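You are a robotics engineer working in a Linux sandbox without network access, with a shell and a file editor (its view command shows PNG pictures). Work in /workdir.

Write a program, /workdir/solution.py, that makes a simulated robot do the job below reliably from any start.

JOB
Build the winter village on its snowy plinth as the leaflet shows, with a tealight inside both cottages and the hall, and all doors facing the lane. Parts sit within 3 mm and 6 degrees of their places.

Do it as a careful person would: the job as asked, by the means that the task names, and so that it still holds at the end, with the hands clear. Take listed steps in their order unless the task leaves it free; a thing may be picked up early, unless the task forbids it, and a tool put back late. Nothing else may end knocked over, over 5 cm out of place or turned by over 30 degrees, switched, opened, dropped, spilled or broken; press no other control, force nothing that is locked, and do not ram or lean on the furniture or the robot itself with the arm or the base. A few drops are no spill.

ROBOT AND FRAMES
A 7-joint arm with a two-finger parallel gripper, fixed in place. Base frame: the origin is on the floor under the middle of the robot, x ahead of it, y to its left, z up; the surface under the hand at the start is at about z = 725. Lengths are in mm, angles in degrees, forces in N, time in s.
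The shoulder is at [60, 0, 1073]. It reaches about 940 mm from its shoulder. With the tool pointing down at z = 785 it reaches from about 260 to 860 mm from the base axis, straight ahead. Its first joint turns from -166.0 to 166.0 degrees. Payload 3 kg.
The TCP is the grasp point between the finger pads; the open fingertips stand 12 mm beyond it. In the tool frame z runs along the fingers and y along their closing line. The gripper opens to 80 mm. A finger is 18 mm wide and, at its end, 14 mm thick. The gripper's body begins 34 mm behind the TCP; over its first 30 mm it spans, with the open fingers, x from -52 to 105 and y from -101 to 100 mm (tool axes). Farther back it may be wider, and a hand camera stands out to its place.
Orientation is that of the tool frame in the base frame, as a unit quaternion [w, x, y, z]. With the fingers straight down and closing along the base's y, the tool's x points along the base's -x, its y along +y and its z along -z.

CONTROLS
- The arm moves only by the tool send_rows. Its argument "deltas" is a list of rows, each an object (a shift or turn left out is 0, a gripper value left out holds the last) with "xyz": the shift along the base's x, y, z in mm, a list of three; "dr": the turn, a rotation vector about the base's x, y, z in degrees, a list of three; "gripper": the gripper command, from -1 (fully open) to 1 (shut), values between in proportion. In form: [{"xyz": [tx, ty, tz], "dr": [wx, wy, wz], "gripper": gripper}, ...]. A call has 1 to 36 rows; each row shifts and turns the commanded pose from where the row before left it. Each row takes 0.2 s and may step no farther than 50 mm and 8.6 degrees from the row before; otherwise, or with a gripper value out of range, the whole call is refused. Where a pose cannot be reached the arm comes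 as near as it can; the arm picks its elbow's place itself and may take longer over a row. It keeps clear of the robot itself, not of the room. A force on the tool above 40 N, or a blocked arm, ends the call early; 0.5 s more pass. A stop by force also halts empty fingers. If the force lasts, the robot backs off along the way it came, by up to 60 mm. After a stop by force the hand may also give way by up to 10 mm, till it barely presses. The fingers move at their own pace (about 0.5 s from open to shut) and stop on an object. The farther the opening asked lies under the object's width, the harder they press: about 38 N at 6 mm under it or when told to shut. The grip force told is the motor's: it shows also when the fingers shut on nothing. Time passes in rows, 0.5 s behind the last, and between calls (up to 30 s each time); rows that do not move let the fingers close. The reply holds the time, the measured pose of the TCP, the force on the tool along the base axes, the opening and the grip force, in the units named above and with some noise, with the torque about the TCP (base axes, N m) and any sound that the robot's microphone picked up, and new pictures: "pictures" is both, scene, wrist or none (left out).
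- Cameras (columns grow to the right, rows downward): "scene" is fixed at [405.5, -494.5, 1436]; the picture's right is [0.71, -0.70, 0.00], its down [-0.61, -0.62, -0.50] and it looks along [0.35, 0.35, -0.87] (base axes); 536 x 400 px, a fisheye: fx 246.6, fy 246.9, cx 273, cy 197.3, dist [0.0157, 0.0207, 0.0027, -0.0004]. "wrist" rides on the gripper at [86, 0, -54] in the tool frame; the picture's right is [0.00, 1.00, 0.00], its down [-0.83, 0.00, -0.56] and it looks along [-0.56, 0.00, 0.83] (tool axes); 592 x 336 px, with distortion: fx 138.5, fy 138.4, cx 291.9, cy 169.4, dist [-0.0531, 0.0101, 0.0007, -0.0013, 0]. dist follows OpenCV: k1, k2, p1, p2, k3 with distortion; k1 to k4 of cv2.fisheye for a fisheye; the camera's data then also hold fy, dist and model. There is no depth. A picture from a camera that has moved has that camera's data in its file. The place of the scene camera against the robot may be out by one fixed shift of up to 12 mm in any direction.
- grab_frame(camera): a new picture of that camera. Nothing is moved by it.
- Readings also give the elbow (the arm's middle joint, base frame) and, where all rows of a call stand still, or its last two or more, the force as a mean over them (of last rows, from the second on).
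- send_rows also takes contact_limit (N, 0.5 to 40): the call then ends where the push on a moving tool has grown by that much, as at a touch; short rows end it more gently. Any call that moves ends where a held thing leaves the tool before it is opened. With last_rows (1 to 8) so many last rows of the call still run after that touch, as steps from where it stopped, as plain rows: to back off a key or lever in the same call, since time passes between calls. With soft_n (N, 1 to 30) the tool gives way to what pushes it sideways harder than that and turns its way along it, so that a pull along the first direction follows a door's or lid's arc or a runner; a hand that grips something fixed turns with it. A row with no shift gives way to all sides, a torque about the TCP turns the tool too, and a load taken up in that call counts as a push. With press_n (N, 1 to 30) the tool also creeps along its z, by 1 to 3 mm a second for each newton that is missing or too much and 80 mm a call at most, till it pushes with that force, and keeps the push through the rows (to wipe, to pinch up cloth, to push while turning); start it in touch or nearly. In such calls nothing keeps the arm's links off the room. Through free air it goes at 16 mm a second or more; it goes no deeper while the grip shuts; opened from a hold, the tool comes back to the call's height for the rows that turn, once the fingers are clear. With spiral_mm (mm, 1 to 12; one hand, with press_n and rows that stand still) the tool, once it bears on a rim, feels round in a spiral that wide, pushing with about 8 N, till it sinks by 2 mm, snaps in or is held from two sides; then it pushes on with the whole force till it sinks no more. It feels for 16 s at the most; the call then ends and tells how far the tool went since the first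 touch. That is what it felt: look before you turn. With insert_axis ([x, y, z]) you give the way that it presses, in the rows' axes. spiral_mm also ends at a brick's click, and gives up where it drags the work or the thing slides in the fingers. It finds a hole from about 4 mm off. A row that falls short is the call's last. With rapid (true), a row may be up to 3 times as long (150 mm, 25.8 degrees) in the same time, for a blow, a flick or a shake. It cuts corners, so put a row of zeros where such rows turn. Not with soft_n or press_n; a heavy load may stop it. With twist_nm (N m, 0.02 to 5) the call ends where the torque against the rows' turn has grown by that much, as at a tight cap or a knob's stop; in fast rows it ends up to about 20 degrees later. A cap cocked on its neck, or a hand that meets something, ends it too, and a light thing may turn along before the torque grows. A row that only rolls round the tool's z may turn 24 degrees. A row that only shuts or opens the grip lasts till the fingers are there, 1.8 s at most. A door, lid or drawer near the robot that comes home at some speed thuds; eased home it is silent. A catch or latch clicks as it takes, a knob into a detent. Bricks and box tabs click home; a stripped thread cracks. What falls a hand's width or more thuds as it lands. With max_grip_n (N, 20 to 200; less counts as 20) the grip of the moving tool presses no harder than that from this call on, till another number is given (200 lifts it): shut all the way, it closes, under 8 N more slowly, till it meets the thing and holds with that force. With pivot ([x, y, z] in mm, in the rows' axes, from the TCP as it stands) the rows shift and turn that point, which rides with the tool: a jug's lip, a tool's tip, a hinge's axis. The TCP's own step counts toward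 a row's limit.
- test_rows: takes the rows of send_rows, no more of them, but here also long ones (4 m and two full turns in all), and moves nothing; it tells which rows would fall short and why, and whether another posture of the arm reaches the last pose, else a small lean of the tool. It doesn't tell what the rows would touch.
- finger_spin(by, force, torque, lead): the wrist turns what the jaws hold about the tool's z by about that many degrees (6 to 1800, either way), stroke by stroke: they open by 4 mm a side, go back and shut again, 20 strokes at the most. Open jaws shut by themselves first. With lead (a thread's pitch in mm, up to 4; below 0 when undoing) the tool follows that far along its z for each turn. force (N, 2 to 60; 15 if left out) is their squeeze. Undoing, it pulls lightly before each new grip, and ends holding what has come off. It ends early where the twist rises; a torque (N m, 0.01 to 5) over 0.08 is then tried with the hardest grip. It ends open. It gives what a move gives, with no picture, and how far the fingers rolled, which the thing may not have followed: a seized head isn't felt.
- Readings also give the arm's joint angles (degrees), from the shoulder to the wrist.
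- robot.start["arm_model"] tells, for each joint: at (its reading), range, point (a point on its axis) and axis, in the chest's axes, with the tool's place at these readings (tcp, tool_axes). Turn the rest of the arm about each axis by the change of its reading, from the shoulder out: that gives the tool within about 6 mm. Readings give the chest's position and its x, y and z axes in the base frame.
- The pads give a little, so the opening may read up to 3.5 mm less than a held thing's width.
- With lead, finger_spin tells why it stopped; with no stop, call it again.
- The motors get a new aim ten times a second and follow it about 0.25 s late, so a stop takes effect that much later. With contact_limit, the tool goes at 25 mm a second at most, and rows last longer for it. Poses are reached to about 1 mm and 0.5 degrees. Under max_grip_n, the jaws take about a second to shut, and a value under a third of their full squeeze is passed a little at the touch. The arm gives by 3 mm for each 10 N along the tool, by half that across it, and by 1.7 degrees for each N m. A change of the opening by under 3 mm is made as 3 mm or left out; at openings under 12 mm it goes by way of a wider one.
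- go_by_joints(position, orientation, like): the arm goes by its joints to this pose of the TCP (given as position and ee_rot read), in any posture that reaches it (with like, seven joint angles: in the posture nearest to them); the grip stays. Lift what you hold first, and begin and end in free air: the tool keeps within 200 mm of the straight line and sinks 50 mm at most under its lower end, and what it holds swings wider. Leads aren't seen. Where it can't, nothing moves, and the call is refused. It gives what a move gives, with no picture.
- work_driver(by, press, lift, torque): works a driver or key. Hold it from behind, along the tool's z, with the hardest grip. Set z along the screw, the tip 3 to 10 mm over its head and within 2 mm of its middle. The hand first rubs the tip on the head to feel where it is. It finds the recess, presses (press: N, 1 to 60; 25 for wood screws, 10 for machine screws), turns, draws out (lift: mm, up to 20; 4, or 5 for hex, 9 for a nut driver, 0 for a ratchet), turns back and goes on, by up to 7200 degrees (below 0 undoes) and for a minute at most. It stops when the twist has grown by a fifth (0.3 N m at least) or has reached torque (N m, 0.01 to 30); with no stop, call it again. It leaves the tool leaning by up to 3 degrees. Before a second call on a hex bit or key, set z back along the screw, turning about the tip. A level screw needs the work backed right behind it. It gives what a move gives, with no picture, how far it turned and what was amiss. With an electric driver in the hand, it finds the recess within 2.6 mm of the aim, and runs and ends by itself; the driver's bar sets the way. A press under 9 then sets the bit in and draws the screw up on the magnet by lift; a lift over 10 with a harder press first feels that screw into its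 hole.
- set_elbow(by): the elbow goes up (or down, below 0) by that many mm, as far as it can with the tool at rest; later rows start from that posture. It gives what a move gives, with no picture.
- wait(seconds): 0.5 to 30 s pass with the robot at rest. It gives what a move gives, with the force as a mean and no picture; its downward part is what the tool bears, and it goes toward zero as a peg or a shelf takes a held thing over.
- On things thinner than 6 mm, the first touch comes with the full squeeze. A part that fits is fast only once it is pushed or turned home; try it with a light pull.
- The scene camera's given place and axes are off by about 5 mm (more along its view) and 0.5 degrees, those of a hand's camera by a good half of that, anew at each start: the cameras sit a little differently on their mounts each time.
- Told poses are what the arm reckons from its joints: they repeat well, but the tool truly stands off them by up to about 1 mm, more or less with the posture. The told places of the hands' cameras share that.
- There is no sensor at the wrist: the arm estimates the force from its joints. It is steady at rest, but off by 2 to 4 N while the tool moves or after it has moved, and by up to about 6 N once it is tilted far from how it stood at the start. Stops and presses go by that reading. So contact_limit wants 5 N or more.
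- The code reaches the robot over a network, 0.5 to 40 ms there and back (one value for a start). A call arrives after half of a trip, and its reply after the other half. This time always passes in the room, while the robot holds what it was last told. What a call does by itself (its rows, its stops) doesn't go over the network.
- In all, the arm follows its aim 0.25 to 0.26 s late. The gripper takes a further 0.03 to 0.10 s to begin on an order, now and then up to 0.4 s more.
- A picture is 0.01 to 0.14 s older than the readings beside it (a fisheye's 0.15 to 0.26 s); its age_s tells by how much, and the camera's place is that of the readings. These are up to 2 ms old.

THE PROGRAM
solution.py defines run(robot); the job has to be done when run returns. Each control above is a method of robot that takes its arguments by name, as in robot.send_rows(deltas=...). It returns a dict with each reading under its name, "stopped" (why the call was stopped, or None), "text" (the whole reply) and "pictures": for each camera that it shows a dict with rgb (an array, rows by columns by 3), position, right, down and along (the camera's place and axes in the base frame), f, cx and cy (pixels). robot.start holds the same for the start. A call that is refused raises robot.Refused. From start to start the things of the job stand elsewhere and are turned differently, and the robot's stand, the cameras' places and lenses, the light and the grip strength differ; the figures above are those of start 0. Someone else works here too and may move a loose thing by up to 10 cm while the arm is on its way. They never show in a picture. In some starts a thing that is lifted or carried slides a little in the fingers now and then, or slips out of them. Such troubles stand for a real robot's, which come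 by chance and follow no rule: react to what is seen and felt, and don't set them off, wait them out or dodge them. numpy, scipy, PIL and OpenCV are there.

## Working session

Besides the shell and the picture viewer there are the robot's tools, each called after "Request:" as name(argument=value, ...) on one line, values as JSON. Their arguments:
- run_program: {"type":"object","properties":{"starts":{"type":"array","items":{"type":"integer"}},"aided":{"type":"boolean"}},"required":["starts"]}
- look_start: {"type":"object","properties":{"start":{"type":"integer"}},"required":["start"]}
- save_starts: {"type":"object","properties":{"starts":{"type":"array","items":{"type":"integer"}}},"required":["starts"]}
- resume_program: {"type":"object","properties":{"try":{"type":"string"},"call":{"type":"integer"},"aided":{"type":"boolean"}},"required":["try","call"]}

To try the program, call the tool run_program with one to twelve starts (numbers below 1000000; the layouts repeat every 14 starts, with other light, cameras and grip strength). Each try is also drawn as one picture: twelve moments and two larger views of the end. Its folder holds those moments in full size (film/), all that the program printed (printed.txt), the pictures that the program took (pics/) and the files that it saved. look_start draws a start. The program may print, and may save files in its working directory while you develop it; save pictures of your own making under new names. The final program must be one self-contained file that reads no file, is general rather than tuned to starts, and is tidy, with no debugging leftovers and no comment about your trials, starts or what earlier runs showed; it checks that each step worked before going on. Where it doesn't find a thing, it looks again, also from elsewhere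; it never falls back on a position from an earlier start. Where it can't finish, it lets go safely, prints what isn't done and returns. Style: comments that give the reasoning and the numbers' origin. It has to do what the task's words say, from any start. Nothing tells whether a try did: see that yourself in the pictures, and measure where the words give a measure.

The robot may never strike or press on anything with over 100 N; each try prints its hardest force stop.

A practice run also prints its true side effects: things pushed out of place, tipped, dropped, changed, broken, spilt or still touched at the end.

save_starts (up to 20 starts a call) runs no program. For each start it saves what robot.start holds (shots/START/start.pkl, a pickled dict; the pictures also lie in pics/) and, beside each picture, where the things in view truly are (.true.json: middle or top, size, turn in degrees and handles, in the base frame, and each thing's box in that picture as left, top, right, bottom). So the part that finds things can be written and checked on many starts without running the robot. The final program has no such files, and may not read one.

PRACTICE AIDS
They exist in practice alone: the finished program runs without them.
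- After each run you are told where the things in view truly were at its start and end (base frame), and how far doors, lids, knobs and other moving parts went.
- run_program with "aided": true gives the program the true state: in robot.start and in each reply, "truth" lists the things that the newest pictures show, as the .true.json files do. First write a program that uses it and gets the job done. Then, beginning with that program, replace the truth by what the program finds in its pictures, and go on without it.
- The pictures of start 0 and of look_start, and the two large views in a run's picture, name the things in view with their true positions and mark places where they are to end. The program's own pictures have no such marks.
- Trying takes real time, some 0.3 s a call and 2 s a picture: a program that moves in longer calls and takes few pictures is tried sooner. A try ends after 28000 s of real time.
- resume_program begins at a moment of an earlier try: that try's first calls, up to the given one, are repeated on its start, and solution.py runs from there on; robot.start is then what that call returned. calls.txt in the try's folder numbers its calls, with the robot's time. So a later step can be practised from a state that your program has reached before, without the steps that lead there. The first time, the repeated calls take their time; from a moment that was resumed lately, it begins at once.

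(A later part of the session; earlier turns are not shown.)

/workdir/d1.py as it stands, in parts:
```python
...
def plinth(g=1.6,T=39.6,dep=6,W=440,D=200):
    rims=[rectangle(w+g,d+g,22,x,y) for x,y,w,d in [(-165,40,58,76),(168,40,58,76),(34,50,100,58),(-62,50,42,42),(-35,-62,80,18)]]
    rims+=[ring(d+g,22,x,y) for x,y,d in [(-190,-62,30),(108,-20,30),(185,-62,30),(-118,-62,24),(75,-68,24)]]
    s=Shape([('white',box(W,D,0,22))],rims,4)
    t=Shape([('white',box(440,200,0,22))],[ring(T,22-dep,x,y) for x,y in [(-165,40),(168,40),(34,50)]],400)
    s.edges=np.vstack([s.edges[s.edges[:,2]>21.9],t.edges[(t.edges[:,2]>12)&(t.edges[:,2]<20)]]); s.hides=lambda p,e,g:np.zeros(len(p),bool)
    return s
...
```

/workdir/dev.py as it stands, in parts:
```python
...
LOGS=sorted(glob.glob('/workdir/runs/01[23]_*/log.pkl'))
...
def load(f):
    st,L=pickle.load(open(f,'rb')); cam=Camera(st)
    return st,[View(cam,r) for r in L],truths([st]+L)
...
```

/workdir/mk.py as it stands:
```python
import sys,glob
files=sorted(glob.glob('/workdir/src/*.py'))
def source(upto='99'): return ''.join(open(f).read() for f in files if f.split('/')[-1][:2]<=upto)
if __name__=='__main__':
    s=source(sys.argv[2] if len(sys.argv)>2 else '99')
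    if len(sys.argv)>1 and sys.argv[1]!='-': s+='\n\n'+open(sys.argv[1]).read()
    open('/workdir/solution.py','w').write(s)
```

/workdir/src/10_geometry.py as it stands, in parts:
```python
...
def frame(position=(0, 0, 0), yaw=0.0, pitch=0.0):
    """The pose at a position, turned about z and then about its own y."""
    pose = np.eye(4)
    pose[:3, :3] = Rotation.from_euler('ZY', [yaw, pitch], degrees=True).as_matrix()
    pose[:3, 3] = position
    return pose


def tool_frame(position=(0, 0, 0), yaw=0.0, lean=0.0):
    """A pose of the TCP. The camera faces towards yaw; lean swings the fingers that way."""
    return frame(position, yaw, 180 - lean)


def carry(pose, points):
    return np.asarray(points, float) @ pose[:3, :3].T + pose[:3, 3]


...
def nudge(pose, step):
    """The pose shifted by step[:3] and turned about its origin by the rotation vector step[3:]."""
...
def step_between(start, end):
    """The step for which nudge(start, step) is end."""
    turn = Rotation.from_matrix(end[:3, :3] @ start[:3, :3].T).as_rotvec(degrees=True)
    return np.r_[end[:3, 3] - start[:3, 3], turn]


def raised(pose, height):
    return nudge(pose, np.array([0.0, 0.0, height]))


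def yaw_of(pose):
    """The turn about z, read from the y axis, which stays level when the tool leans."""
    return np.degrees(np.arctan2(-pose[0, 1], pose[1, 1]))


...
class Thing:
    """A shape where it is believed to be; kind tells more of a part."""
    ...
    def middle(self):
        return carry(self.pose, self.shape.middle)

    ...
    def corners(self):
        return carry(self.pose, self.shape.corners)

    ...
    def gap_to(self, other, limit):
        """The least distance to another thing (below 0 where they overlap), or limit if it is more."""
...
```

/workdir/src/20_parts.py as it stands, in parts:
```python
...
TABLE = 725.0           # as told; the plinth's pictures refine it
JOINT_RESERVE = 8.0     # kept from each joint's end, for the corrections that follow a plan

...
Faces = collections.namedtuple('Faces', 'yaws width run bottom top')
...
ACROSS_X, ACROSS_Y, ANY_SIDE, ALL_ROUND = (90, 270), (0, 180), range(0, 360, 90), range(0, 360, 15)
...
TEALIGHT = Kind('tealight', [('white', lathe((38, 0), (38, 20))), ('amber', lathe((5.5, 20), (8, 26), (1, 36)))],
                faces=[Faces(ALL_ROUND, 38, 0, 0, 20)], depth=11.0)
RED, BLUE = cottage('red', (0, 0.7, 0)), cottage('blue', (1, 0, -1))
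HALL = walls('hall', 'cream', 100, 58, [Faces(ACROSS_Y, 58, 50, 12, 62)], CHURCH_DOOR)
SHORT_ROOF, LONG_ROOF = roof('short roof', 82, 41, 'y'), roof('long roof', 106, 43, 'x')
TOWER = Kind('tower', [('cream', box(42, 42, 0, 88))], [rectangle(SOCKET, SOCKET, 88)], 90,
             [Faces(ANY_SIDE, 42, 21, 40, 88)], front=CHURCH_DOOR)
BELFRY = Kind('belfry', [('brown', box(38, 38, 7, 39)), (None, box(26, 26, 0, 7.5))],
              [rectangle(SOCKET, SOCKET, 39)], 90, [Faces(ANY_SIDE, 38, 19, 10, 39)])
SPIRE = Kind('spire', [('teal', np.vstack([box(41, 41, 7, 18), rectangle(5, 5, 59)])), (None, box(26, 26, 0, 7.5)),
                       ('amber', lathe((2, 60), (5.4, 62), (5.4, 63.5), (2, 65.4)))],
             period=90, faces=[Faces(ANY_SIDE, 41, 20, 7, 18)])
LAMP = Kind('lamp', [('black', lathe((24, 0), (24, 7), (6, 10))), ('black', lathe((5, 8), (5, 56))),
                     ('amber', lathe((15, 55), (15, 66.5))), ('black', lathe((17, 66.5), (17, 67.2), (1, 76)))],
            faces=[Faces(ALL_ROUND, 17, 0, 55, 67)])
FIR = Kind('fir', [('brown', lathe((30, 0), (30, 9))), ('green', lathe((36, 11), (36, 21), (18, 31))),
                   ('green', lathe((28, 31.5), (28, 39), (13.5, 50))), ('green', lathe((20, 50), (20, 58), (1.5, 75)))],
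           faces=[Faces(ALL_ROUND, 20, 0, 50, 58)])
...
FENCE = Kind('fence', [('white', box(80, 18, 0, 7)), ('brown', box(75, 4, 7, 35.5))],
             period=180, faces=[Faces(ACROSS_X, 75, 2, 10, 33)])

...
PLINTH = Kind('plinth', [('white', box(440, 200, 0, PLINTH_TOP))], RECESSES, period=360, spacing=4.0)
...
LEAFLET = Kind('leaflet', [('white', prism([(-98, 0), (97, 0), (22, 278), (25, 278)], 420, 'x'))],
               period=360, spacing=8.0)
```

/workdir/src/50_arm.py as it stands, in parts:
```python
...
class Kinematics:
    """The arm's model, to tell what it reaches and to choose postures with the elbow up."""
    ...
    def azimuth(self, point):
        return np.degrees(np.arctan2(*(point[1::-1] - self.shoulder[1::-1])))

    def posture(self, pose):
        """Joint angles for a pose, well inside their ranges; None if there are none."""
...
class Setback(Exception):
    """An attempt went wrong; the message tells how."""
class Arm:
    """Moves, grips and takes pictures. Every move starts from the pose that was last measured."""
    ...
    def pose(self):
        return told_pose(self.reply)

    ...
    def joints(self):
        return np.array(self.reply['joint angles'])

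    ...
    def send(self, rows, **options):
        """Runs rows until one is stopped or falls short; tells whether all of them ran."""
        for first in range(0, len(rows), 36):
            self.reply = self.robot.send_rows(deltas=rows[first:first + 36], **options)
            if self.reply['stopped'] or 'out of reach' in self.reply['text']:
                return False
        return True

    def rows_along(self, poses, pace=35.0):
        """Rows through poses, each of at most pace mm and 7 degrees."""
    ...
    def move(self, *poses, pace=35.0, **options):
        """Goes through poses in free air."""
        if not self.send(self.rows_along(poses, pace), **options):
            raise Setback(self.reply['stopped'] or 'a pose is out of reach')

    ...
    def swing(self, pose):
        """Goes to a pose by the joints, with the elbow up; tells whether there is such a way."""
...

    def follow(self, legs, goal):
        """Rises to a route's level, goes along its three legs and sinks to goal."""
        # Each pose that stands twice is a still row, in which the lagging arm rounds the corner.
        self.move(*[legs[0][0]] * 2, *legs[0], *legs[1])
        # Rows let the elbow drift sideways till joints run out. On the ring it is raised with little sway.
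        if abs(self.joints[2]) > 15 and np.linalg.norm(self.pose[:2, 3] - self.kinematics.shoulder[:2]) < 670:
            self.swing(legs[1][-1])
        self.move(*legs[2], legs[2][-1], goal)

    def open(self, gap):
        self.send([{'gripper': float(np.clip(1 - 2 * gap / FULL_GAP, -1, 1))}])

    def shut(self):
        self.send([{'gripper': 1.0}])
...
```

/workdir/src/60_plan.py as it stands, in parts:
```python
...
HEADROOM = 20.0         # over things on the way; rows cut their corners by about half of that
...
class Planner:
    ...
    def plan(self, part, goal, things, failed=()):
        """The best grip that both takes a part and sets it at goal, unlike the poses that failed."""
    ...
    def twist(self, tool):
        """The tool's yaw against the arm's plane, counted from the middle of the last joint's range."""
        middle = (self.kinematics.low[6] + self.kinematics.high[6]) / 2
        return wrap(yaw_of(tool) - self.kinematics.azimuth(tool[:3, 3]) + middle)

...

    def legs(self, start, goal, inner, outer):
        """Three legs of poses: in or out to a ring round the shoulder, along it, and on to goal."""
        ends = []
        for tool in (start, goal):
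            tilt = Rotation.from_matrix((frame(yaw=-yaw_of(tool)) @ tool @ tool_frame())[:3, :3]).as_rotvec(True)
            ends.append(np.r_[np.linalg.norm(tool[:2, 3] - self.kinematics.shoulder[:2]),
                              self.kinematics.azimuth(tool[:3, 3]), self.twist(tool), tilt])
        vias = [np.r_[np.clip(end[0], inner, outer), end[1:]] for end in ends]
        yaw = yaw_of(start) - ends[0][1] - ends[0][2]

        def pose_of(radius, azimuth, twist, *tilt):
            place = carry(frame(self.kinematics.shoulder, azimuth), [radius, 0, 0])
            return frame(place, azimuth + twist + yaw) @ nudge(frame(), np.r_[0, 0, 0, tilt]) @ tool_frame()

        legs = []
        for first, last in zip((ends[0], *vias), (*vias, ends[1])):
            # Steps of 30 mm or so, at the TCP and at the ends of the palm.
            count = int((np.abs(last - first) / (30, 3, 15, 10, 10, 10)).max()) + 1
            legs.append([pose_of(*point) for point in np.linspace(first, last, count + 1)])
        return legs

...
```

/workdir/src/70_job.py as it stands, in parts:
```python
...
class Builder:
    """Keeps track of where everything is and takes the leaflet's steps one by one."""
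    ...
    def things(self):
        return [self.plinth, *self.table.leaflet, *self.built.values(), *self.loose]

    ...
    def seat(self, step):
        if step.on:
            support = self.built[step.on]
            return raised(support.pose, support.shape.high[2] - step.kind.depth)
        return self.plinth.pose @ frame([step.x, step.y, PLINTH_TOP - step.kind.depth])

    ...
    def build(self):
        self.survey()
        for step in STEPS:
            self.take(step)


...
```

```bash
cd /workdir && cat > t14.py <<'E'
exec(open('dev.py').read())
st,_=pickle.load(open(LOGS[0],'rb')); K=Kinematics(st)
print(K.points-K.shoulder,K.zero,K.low,K.high)
def pol(r,z,rel,lean,az=10): return tool_frame(carry(frame(K.shoulder*[1,1,0],az),[r,0,z]),az+rel,lean)
for lean,rel in ((0,50),(24,0),(24,40),(35,0),(35,25),(35,60),(45,0),(45,25),(35,90),(-35,0),(-35,40)):
    for z in (780,890):
        s=''
        for r in (200,240,280,320,341,380,450,520,590,660,730,800,850,880):
            q=K.posture(pol(r,z,rel,lean)); s+='        -' if q is None else f'{q[4]:5.0f}/{q[5]:3.0f}'
        print(f'{lean:3d} {rel:3d} {z}',s)
E
python t14.py
```

```text
[[  0.     0.     0.  ]
 [  0.     0.     0.  ]
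 [ -7.   -12.1  315.7 ]
 [ 33.19  59.81 319.3 ]
 [210.82 376.84 170.5 ]
 [210.82 376.84 170.5 ]
 [253.91 453.85  63.6 ]] [ 59.81  -2.54   0.94 126.94   0.05  55.5   60.68] [-164.  -99. -164.    6. -164.  -33. -209.] [164.  99. 164. 174. 164. 179. 119.]
  0  50 780         -        -        -        -    0/  4    0/  7    0/ 14    0/ 21    0/ 28    0/ 37    0/ 47        -        -        -
  0  50 890         -        -        -        -        -   -0/ 28   -0/ 31    0/ 35    0/ 40    0/ 47    0/ 56    0/ 72        -        -
 24   0 780         -        -        -        -        -        -        -    0/-18    0/ -9    0/ -1    0/  8    0/ 19    0/ 30        -
 24   0 890         -        -        -        -        -        -   -0/ -7    0/ -2    0/  3    0/  9    0/ 17    0/ 26    0/ 35        -
 24  40 780         -        -        -        -        -        -        -   24/ -5   23/  3   21/ 11   28/ 21   21/ 31        -        -
 24  40 890         -        -        -        -        -   69/ 15   63/ 16   54/ 18   44/ 20   35/ 24   27/ 30   21/ 39   17/ 49        -
 35   0 780         -        -        -        -        -        -        -        -        -    0/-18    0/ -9    0/  1    0/ 11    0/ 21
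 35   0 890         -        -        -        -        -        -        -   -0/-21   -0/-15    0/ -8    0/ -1    0/  8    0/ 16    0/ 23
 35  25 780         -        -        -        -        -        -        -        -        -   12/-10   15/ -1   15/  9   26/ 21        -
 35  25 890         -        -        -        -        -        -        -        -   34/ -6   31/  1   51/ 14   33/ 19   25/ 26   22/ 32
 35  60 780         -        -        -   61/-13   60/-11   60/ -6   54/  2        -   72/ 31   63/ 33   52/ 36   43/ 43        -        -
 35  60 890         -        -        -        -        -   73/ 33   70/ 33   66/ 34   60/ 35   54/ 38   47/ 42   40/ 48   34/ 59        -
 45   0 780         -        -        -        -        -        -        -        -        -        -    0/-24    0/-13    0/ -4    0/  4
 45   0 890         -        -        -        -        -        -        -        -        -   -0/-23    0/-16    0/ -7    0/  1    0/  7
 45  25 780         -        -        -        -        -        -        -        -        -        -    6/-12   13/ -2        -   45/ 21
 45  25 890         -        -        -        -        -        -        -        -        -   18/-13   24/ -5   26/  4   52/ 18   42/ 22
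 35  90 780         -        -   70/ 36   67/ 37   65/ 38   62/ 39   57/ 41   52/ 44   47/ 47   42/ 53   37/ 60        -        -        -
 35  90 890         -        -        -   49/ 49   49/ 49   49/ 49   47/ 50   45/ 52   42/ 55   39/ 60   36/ 67        -        -        -
-35   0 780         -    0/ 44    0/ 48    0/ 51    0/ 53    0/ 57    0/ 64    0/ 72    0/ 82    0/ 99        -        -        -        -
-35   0 890         -   -0/ 66   -0/ 66   -0/ 68   -0/ 69   -0/ 71   -0/ 76    0/ 83    0/ 91    0/106        -        -        -        -
-35  40 780         -  -26/ 42  -25/ 44  -23/ 47  -23/ 49  -22/ 52  -20/ 58  -16/ 64  -15/ 73  -16/ 85        -        -        -        -
-35  40 890         -  -19/ 63  -19/ 63  -19/ 64  -19/ 65  -19/ 66  -19/ 70  -18/ 75  -17/ 82  -17/ 93        -        -        -        -
```

```bash
cd /workdir && cat > x_near.py <<'E'
np.set_printoptions(suppress=True,precision=1,linewidth=200)
def run(robot):
    a=Arm(robot)
    def pol(az,r,z,rel,lean=0): return tool_frame(carry(frame([60,0,0],az),[r,0,z]),az+rel,lean)
    a.move(raised(a.pose,1060-a.pose[2,3]))
    for az,rel,lean in ((-45,0,0),(-45,90,0),(-45,180,0),(-45,-90,0),(-45,0,24),(-45,30,35)):
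        print('---',az,rel,lean,a.swing(pol(az,560,1000,rel,lean)))
        a.send(a.rows_along([pol(az,560,890,rel,lean)]))
        for r,z in ((420,890),(340,890),(300,890),(260,890),(260,780),(260,890),(220,890),(220,780),(220,890),(420,890)):
            ok=a.send(a.rows_along([pol(az,r,z,rel,lean)]))
            print(r,z,ok,a.joints,np.array(a.reply['elbow']),np.abs(step_between(pol(az,r,z,rel,lean),a.pose)).max().round(1))
            if not ok: break
        a.send(a.rows_along([pol(az,560,950,rel,lean)]))
E
python mk.py x_near.py 50
```

```text
(no output)
```

Request:
run_program(starts=[0])

```text
start 0: the program ran to its end; ended at 97 s after 51 calls; force stops 0; side effects: none; picture: runs/015_start0/film.png
truly, at the start (base frame, mm): snowy plinth middle [424.0, 363.0, 736.0], turned -46.0 degrees; battery tealight middle [512.0, 522.0, 743.0], turned 78.0 degrees; red cottage middle [731.0, 60.0, 756.0], turned -147.0 degrees; short snowy roof middle [864.0, 290.0, 754.0], turned -41.0 degrees; battery tealight middle [438.0, 546.0, 743.0], turned 130.0 degrees; cream church hall middle [171.0, 390.0, 756.0], turned 136.0 degrees; long snowy roof middle [219.0, 645.0, 755.0], turned -60.0 degrees; battery tealight middle [758.0, 297.0, 743.0], turned 134.0 degrees; blue cottage middle [327.0, 681.0, 756.0], turned 59.0 degrees; short snowy roof middle [608.0, 21.0, 754.0], turned 131.0 degrees; cream church tower middle [-12.0, 661.0, 769.0], turned -57.0 degrees; brown belfry middle [181.0, 533.0, 744.0], turned 1.0 degrees; teal spire middle [43.0, 601.0, 756.0], turned -3.0 degrees; green wooden fir middle [641.0, 175.0, 762.0], turned 132.0 degrees; green wooden fir middle [701.0, -56.0, 762.0], turned 30.0 degrees; green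 wooden fir middle [873.0, 72.0, 762.0], turned -102.0 degrees
truly, at the end (base frame, mm): snowy plinth middle [424.0, 363.0, 736.0], turned -46.0 degrees; battery tealight middle [512.0, 522.0, 743.0], turned 78.0 degrees; red cottage middle [731.0, 60.0, 756.0], turned -147.0 degrees; short snowy roof middle [864.0, 290.0, 754.0], turned -41.0 degrees; cream church hall middle [171.0, 390.0, 756.0], turned 136.0 degrees; battery tealight middle [758.0, 297.0, 743.0], turned 134.0 degrees; short snowy roof middle [608.0, 21.0, 754.0], turned 131.0 degrees; cream church tower middle [-12.0, 661.0, 769.0], turned -57.0 degrees; brown belfry middle [181.0, 533.0, 744.0], turned 1.0 degrees; teal spire middle [43.0, 601.0, 756.0], turned -3.0 degrees; green wooden fir middle [641.0, 175.0, 762.0], turned 132.0 degrees; green wooden fir middle [701.0, -56.0, 762.0], turned 30.0 degrees; green wooden fir middle [873.0, 72.0, 762.0], turned -102.0 degrees; black lamp post middle [730.0, 340.0, 763.0], turned 32.0 degrees; brown picket fence middle [573.0, 445.0, 744.0], turned 27.0 degrees
0
260 890 True [-100.4  -82.6   81.2  173.5   80.3   83.6  -49.3] [ 197.2  292.1 1125.9] 0.6
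220 890 False [-101.7  -97.4   85.1  173.8   85.9   98.   -50.6] [ 203.8  291.  1039.1] 26.2
--- -45 90 0 True
420 890 True [-43.4  -1.7  -1.6 152.5  -0.7  29.2 -89.2] [ 112.   -52.  1391.2] 1.1
340 890 True [-43.3 -14.4  -2.  166.8  -1.7  27.6 -88.6] [  59.    -2.9 1400. ] 0.4
300 890 True [-43.1 -22.2  -2.6 173.9  -1.6  28.2 -89. ] [  25.8   27.1 1397. ] 0.7
260 890 True [ -99.7  -78.3   79.8  173.9   78.7   79.5 -138.9] [ 191.8  287.9 1152.1] 0.5
260 780 True [-109.3  -75.7  109.5  169.7  106.7   72.8 -144.5] [ 237.   270.  1124.2] 1.1
260 890 True [-100.3  -84.1   81.7  173.7   80.8   84.8 -138.8] [ 195.9  293.  1117.8] 0.4
220 890 False [-101.6  -96.4   84.9  173.7   85.4   96.8 -140. ] [ 204.1  292.1 1044.8] 26.9
--- -45 180 0 True
420 890 True [ -43.7   -1.8   -1.2  152.8   -0.3   28.7 -179.8] [ 110.9  -51.  1391. ] 1.1
340 890 True [ -43.4  -14.5   -1.8  166.8   -1.1   27.8 -179.2] [  59.1   -1.9 1400.1] 0.7
300 890 True [ -43.4  -21.8   -2.1  173.6   -1.8   28.3 -178.8] [  28.1   26.2 1396.9] 0.7
260 890 False [   0.3  -44.   -62.9  173.8  -57.6   47.3 -142.3] [-131.9  -74.  1326.1] 10.5
--- -45 -90 0 True
420 890 True [-42.5  -2.   -2.7 152.8   0.7  28.9  89. ] [ 110.   -50.8 1392.3] 0.5
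340 890 True [-42.9 -14.3  -2.5 166.8  -1.5  27.6  91.2] [  59.2   -4.1 1399.9] 0.6
300 890 True [-43.1 -21.7  -2.3 173.7  -2.   28.   91.2] [  28.1   25.  1397. ] 0.7
260 890 True [-100.1  -83.1   81.2  173.9   80.6   83.8   41.1] [ 195.   293.1 1123.9] 0.6
260 780 True [-107.8  -79.5  110.   169.9  107.9   76.2   37.2] [ 230.   277.  1102.9] 1.1
260 890 True [-100.7  -86.    82.1  173.7   81.8   86.8   40.7] [ 199.1  294.  1106. ] 0.4
220 890 False [-101.6  -98.5   85.4  173.9   86.3   98.8   39.7] [ 203.9  290.1 1033.1] 26.7
--- -45 0 24 True
420 890 True [-45.5  -1.5   1.5 166.2   3.5  -8.8  -2.6] [ 114.1  -51.9 1391. ] 0.9
340 890 True [ -3.  -12.3 -24.9 173.9  62.8 -13.2 -48.2] [  64.1  -34.9 1398.1] 1.7
300 890 False [ 37.6 -28.8 -63.9 173.9  79.6 -32.7 -69.1] [  10.2 -132.1 1366.8] 6.8
--- -45 30 35 True
420 890 True [ -32.8   -2.4   -8.   154.4  107.3   14.7 -129.8] [ 111.   -46.9 1391.9] 0.6
340 890 True [ -32.8  -14.5   -7.7  167.4  112.1   13.8 -134.5] [  54.    -8.9 1398.9] 0.9
300 890 True [ -29.1  -22.   -10.9  173.8  113.1   10.8 -135.9] [  14.9    7.  1396.1] 0.7
260 890 False [  -8.2  -29.1  -37.   173.4  125.7    0.5 -156.7] [ -42.   -34.9 1381.1] 11.6
```

```bash
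cd /workdir && cat runs/015_start0/printed.txt
```

```text
--- -45 0 0 True
420 890 True [-40.8  -2.1  -4.2 152.9  -1.1  29.    1.2] [ 110.  -51. 1392.] 0.6
340 890 True [-43.9 -14.3  -1.5 166.9  -0.4  27.3   0.3] [  60.    -3.1 1399.9] 0.8
300 890 True [-43.9 -21.8  -1.5 173.6  -0.9  28.6   0.1] [  28.9   27.  1397.1] 0.4
260 890 True [-100.3  -84.4   81.8  173.7   81.3   85.   -48.8] [ 196.1  294.1 1116.1] 0.7
260 780 True [-107.5  -78.8  110.2  170.2  108.1   75.3  -52.9] [ 229.1  276.9 1107.1] 1.0
260 890 True [-100.4  -82.6   81.2  173.5   80.3   83.6  -49.3] [ 197.2  292.1 1125.9] 0.6
220 890 False [-101.7  -97.4   85.1  173.8   85.9   98.   -50.6] [ 203.8  291.  1039.1] 26.2
--- -45 90 0 True
420 890 True [-43.4  -1.7  -1.6 152.5  -0.7  29.2 -89.2] [ 112.   -52.  1391.2] 1.1
340 890 True [-43.3 -14.4  -2.  166.8  -1.7  27.6 -88.6] [  59.    -2.9 1400. ] 0.4
300 890 True [-43.1 -22.2  -2.6 173.9  -1.6  28.2 -89. ] [  25.8   27.1 1397. ] 0.7
260 890 True [ -99.7  -78.3   79.8  173.9   78.7   79.5 -138.9] [ 191.8  287.9 1152.1] 0.5
260 780 True [-109.3  -75.7  109.5  169.7  106.7   72.8 -144.5] [ 237.   270.  1124.2] 1.1
260 890 True [-100.3  -84.1   81.7  173.7   80.8   84.8 -138.8] [ 195.9  293.  1117.8] 0.4
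220 890 False [-101.6  -96.4   84.9  173.7   85.4   96.8 -140. ] [ 204.1  292.1 1044.8] 26.9
--- -45 180 0 True
420 890 True [ -43.7   -1.8   -1.2  152.8   -0.3   28.7 -179.8] [ 110.9  -51.  1391. ] 1.1
340 890 True [ -43.4  -14.5   -1.8  166.8   -1.1   27.8 -179.2] [  59.1   -1.9 1400.1] 0.7
300 890 True [ -43.4  -21.8   -2.1  173.6   -1.8   28.3 -178.8] [  28.1   26.2 1396.9] 0.7
260 890 False [   0.3  -44.   -62.9  173.8  -57.6   47.3 -142.3] [-131.9  -74.  1326.1] 10.5
--- -45 -90 0 True
420 890 True [-42.5  -2.   -2.7 152.8   0.7  28.9  89. ] [ 110.   -50.8 1392.3] 0.5
340 890 True [-42.9 -14.3  -2.5 166.8  -1.5  27.6  91.2] [  59.2   -4.1 1399.9] 0.6
300 890 True [-43.1 -21.7  -2.3 173.7  -2.   28.   91.2] [  28.1   25.  1397. ] 0.7
260 890 True [-100.1  -83.1   81.2  173.9   80.6   83.8   41.1] [ 195.   293.1 1123.9] 0.6
260 780 True [-107.8  -79.5  110.   169.9  107.9   76.2   37.2] [ 230.   277.  1102.9] 1.1
260 890 True [-100.7  -86.    82.1  173.7   81.8   86.8   40.7] [ 199.1  294.  1106. ] 0.4
220 890 False [-101.6  -98.5   85.4  173.9   86.3   98.8   39.7] [ 203.9  290.1 1033.1] 26.7
--- -45 0 24 True
420 890 True [-45.5  -1.5   1.5 166.2   3.5  -8.8  -2.6] [ 114.1  -51.9 1391. ] 0.9
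340 890 True [ -3.  -12.3 -24.9 173.9  62.8 -13.2 -48.2] [  64.1  -34.9 1398.1] 1.7
300 890 False [ 37.6 -28.8 -63.9 173.9  79.6 -32.7 -69.1] [  10.2 -132.1 1366.8] 6.8
--- -45 30 35 True
420 890 True [ -32.8   -2.4   -8.   154.4  107.3   14.7 -129.8] [ 111.   -46.9 1391.9] 0.6
340 890 True [ -32.8  -14.5   -7.7  167.4  112.1   13.8 -134.5] [  54.    -8.9 1398.9] 0.9
300 890 True [ -29.1  -22.   -10.9  173.8  113.1   10.8 -135.9] [  14.9    7.  1396.1] 0.7
260 890 False [  -8.2  -29.1  -37.   173.4  125.7    0.5 -156.7] [ -42.   -34.9 1381.1] 11.6
```

```bash
cd /workdir && python - <<'E'
p='src/20_parts.py'; s=open(p).read()
s=s.replace("JOINT_RESERVE = 8.0     # kept from each joint's end, for the corrections that follow a plan",
"# Kept from each joint's end for the corrections that follow a plan. The elbow needs little, since\n# the arm can swing it aside.\nJOINT_RESERVE = np.array([8, 8, 8, 2, 8, 5, 6])")
s=s.replace("faces=[Faces(ACROSS_X, 75, 2, 10, 33)])","faces=[Faces(ACROSS_X, 75, 2, 10, 33), Faces(ACROSS_Y, 4, 37, 10, 33)])")
open(p,'w').write(s)
p='src/60_plan.py'; s=open(p).read()
s=s[:s.index("    def legs(self")]+'''    def legs(self, start, goal, ring):
        """Legs of poses to goal: by way of a ring round the shoulder, with the tool upright on it."""
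        stops = []
        for tool in (start, goal):
            tilt = Rotation.from_matrix((frame(yaw=-yaw_of(tool)) @ tool @ tool_frame())[:3, :3]).as_rotvec(True)
            stops.append(np.r_[np.linalg.norm(tool[:2, 3] - self.kinematics.shoulder[:2]),
                               self.kinematics.azimuth(tool[:3, 3]), self.twist(tool), tilt])
        if ring:
            stops[1:1] = [np.r_[np.clip(stop[0], *ring), stop[1:3], 0, 0, 0] for stop in stops]
        yaw = yaw_of(start) - stops[0][1] - stops[0][2]

        def pose_of(radius, azimuth, twist, *tilt):
            place = carry(frame(self.kinematics.shoulder, azimuth), [radius, 0, 0])
            return frame(place, azimuth + twist + yaw) @ nudge(frame(), np.r_[0, 0, 0, tilt]) @ tool_frame()

        legs = []
        for first, last in zip(stops, stops[1:]):
            # Steps of 30 mm or so, at the TCP and at the ends of the palm.
            count = int((np.abs(last - first) / (30, 3, 15, 10, 10, 10)).max()) + 1
            legs.append([pose_of(*point) for point in np.linspace(first, last, count + 1)])
        return legs

    def route(self, start, goal, pieces, things, floor):
        """Level legs to goal, each as low as lets the pieces (given in the tool's frame) pass things.

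        floor is the height that the pieces keep over everywhere. None if there is no such way.
        """
        def is_clear(tool):
            moved = [Thing(piece.shape, tool @ piece.pose) for piece in pieces]
            # Grips beside the leaflet and the wall are tight, so only the hand's least room is asked there.
            return (min(piece.corners[:, 2].min() for piece in moved) >= floor
                    and all(piece.gap_to(thing, HEADROOM) >= HEADROOM for piece in moved for thing in things)
                    and all(piece.gap_to(thing, 3) >= 3 for piece in moved for thing in self.table.leaflet + self.bounds))

        def levelled(leg, level):
            for pose in leg:
                while not is_clear(raised(pose, level - pose[2, 3])) and level < ceiling:
                    level += 10
            return [raised(pose, level - pose[2, 3]) for pose in leg]

        step = step_between(start, goal)
        near = np.linalg.norm(step[:2]) < 120 and np.linalg.norm(step[3:]) < 30
        best, ceiling = None, 1150
        for ring in ([None] if near else []) + [(420, 540), (340, 420)]:
            legs = [levelled(leg, floor) for leg in self.legs(start, goal, ring)]
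            top = max(leg[0][2, 3] for leg in legs)
            if top < ceiling:
                # Another way has to be clearly lower to be worth it.
                best, ceiling = legs, top - 40
        return best
'''
open(p,'w').write(s)
p='src/50_arm.py'; s=open(p).read()
a=s.index("    def follow(self"); b=s.index("    def open(self")
s=s[:a]+'''    def follow(self, legs, goal):
        """Goes along a route's legs, rising or sinking between them, and on to goal."""
        for number, leg in enumerate(legs):
            # A pose that stands twice makes a still row, in which the lagging arm turns the corner.
            arrived = self.send(self.rows_along([leg[0], leg[0], *leg]))
            if self.reply['stopped']:
                raise Setback(self.reply['stopped'])
            # Rows let the elbow drift sideways till joints run out; on the ring it is raised with little sway.
            if not arrived or (number == 1 and abs(self.joints[2]) > 15):
                self.swing(leg[-1])
        self.move(legs[-1][-1], goal)

'''+s[b:]
open(p,'w').write(s)
E
cat > x_debug.py <<'E'
import pickle, traceback, time
np.set_printoptions(suppress=True,precision=1,linewidth=200)
NAMES={'snowy plinth':PLINTH,'battery tealight':TEALIGHT,'red cottage':RED,'blue cottage':BLUE,'short snowy roof':SHORT_ROOF,'long snowy roof':LONG_ROOF,'cream church hall':HALL,'cream church tower':TOWER,'brown belfry':BELFRY,'teal spire':SPIRE,'green wooden fir':FIR,'black lamp post':LAMP,'brown picket fence':FENCE,'winter village leaflet':LEAFLET}
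class Spy:
    def __init__(s,robot): s.r=robot; s.start=robot.start; s.Refused=robot.Refused; s.log=[]; s.n=0
    def __getattr__(s,name):
        def call(**k):
            r=getattr(s.r,name)(**k); s.n+=1
            if name!='test_rows':
                s.log.append((name,{a:b for a,b in k.items() if a!='deltas'},r))
                extra=[l for l in r['text'].split('\n') if l.split(':')[0] not in ('t','position','ee_rot','wrist_force','wrist_torque','finger_gap','finger_force','joint angles','elbow','chest position','chest axes','truth') and 'pics/' not in l and not l.startswith('truth') and 'mean' not in l]
                if r['stopped'] or extra: print('   [',s.n,name,'t',r['t'],r['stopped'],extra,r['wrist_force'],r['finger_gap'],']')
            return r
        return call
def lean(p): return round(np.degrees(np.arcsin((frame(yaw=-yaw_of(p))@p)[0,2])))
def true_of(reply,thing):
    c=[t for t in reply.get('truth',[]) if NAMES.get(t['name']) is thing.kind]
    if not c: return None
    t=min(c,key=lambda t:np.linalg.norm(np.array(t['centre'])-thing.middle))
    return t if np.linalg.norm(np.array(t['centre'])-thing.middle)<40 else None
def err(reply,thing):
    t=true_of(reply,thing)
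    if t is None: return 'no truth'
    P=360 if thing.kind.front else thing.kind.period
    return f"err {thing.middle[:2]-t['centre'][:2]} z {thing.pose[2,3]-t['foot_top_z'][0]:.1f} yaw {((yaw_of(thing.pose)-t['yaw']+P/2)%P-P/2 if P else 0):.1f}"
def wrapm(name,after):
    f=getattr(Builder,name)
    def g(self,*a,**k):
        r=f(self,*a,**k); after(self,r,*a); return r
    setattr(Builder,name,g)
wrapm('survey',lambda b,r:print('survey',len(b.loose),'level',round(b.level,2),'mount',step_between(b.arm.camera.told_mount,b.arm.camera.mount),'plinth',err(b.arm.reply,b.plinth)))
wrapm('pick',lambda b,r,part,plan:print(f' pick {part.kind.name} call {b.arm.robot.n} {r} merit {plan.merit:.2f} lean {lean(plan.grip)} h {plan.grip[2,3]:.0f} gap {b.arm.gap} of {plan.width}'))
wrapm('place',lambda b,r,step,plan:print(f' placed {step.name} call {b.arm.robot.n} t {b.arm.reply["t"]} off',step_between(b.seat(step),b.built[step.name].pose)[:3],err(b.arm.reply,b.built[step.name])))
wrapm('register',lambda b,r,view,o:print('   register',step_between(b.plinth.pose,r@b.plinth.pose)))
wrapm('seek',lambda b,r,kinds,around,views:print('   SEEK',[k.name for k in kinds],around,len(b.loose)))
def run(robot):
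    spy=Spy(robot); t0=time.process_time()
    try: Builder(spy).build()
    except Exception: traceback.print_exc(file=__import__('sys').stdout)
    print('cpu',round(time.process_time()-t0))
    pickle.dump((robot.start,spy.log),open('log.pkl','wb'))
E
python mk.py x_debug.py
```

```text
(no output)
```

Request:
run_program(starts=[1], aided=true)

```text
start 1: the program ran to its end; ended at 405 s after 175 calls; force stops 0; side effects: none; picture: runs/016_start1/film.png
truly, at the start (base frame, mm): snowy plinth middle [458.0, 354.0, 736.0], turned -45.0 degrees; battery tealight middle [424.0, 603.0, 743.0], turned 20.0 degrees; red cottage middle [640.0, 95.0, 756.0], turned -89.0 degrees; short snowy roof middle [760.0, 190.0, 754.0], turned 46.0 degrees; battery tealight middle [573.0, 464.0, 743.0], turned -76.0 degrees; cream church hall middle [49.0, 570.0, 756.0], turned 5.0 degrees; long snowy roof middle [185.0, 530.0, 755.0], turned 42.0 degrees; battery tealight middle [620.0, 406.0, 743.0], turned -138.0 degrees; blue cottage middle [288.0, 654.0, 756.0], turned -26.0 degrees; short snowy roof middle [677.0, -58.0, 754.0], turned 179.0 degrees; cream church tower middle [210.0, 787.0, 769.0], turned -53.0 degrees; brown belfry middle [444.0, 676.0, 744.0], turned -115.0 degrees; teal spire middle [414.0, 773.0, 756.0], turned -116.0 degrees; green wooden fir middle [402.0, 176.0, 762.0], turned 179.0 degrees; green wooden fir middle [496.0, 65.0, 762.0], turned 94.0 degrees; green wooden fir middle [585.0, -13.0, 762.0], turned -16.0 degrees
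truly, at the end (base frame, mm): snowy plinth middle [458.0, 354.0, 736.0], turned -45.0 degrees; battery tealight middle [424.0, 603.0, 743.0], turned 20.0 degrees; red cottage middle [640.0, 95.0, 756.0], turned -89.0 degrees; short snowy roof middle [760.0, 190.0, 754.0], turned 46.0 degrees; battery tealight middle [573.0, 464.0, 743.0], turned -76.0 degrees; cream church hall middle [49.0, 570.0, 756.0], turned 5.0 degrees; long snowy roof middle [185.0, 530.0, 755.0], turned 42.0 degrees; battery tealight middle [620.0, 406.0, 743.0], turned -138.0 degrees; blue cottage middle [288.0, 654.0, 756.0], turned -26.0 degrees; short snowy roof middle [677.0, -58.0, 754.0], turned 179.0 degrees; cream church tower middle [210.0, 787.0, 769.0], turned -53.0 degrees; brown belfry middle [444.0, 676.0, 744.0], turned -115.0 degrees; teal spire middle [414.0, 773.0, 756.0], turned -116.0 degrees; green wooden fir middle [402.0, 176.0, 762.0], turned 179.0 degrees; green wooden fir middle [496.0, 65.0, 762.0], turned 94.0 degrees; green wooden fir middle [585.0, -13.0, 762.0], turned -16.0 degrees
 158 send_rows t 367.9 None ["joints allow a turn about the tool's z of: [180.0, -190.0]"] [0.9, -0.9, 0.4] 50.0 ]
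   [ 159 send_rows t 368.6 None ["joints allow a turn about the tool's z of: [180.0, -190.0]"] [0.9, -0.8, 0.4] 50.0 ]
   [ 160 send_rows t 371.7 None ["joints allow a turn about the tool's z of: [200.0, -210.0]"] [1.2, 0.2, -0.6] 50.0 ]
   [ 161 send_rows t 375.6 None ["joints allow a turn about the tool's z of: [100.0, -310.0]"] [0.8, -0.4, 0.2] 50.0 ]
   [ 162 send_rows t 378.1 None ["joints allow a turn about the tool's z of: [80.0, -290.0]"] [0.5, -0.9, -1.0] 50.0 ]
   [ 163 send_rows t 379.4 None ["joints allow a turn about the tool's z of: [80.0, -290.0]"] [0.3, 0.0, -1.1] 50.0 ]
   [ 164 send_rows t 380.2 None ["joints allow a turn about the tool's z of: [80.0, -290.0]"] [0.4, 0.2, -0.7] 50.0 ]
   [ 165 send_rows t 382.9 None ["joints allow a turn about the tool's z of: [100.0, -310.0]"] [-0.2, -0.4, -1.5] 50.0 ]
   [ 166 send_rows t 387.7 None ["joints allow a turn about the tool's z of: [220.0, -190.0]"] [0.5, -0.1, -0.2] 50.0 ]
   [ 167 send_rows t 390.0 None ["joints allow a turn about the tool's z of: [200.0, -170.0]"] [-0.8, -0.2, -0.1] 50.0 ]
   [ 168 send_rows t 391.3 None ["joints allow a turn about the tool's z of: [200.0, -170.0]"] [0.2, 0.1, -0.8] 50.0 ]
   [ 169 send_rows t 392.1 None ["joints allow a turn about the tool's z of: [200.0, -170.0]"] [0.2, 0.2, -0.4] 50.0 ]
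   [ 170 send_rows t 394.9 None ["joints allow a turn about the tool's z of: [220.0, -190.0]"] [-0.4, -0.3, -0.6] 50.0 ]
   [ 171 send_rows t 399.6 None ["joints allow a turn about the tool's z of: [340.0, -70.0]"] [0.2, -1.7, 0.6] 50.0 ]
   [ 173 send_rows t 403.3 None ["joints allow a turn about the tool's z of: [330.0, -50.0]"] [0.8, -1.4, 0.0] 50.0 ]
   [ 174 send_rows t 404.7 None ["joints allow a turn about the tool's z of: [320.0, -50.0]"] [0.1, -0.8, -1.5] 50.0 ]
   [ 175 send_rows t 405.4 None ["joints allow a turn about the tool's z of: [320.0, -50.0]"] [0.2, -0.8, -0.8] 50.0 ]
   SEEK ['tealight'] [573.5 464.8 743. ] 18
 pick tealight call 175 False merit 0.28 lean 0 h 25 gap 50.0 of 38
Traceback (most recent call last):
  File "solution.py", line 1429, in run
    try: Builder(spy).build()
         ~~~~~~~~~~~~~~~~~~^^
  File "solution.py", line 1385, in build
    self.take(step)
    ~~~~~~~~~^^^^^^
  File "solution.py", line 1380, in take
    raise Setback('it does not stay in one place')
<run_path>.Setback: it does not stay in one place
cpu 30
```

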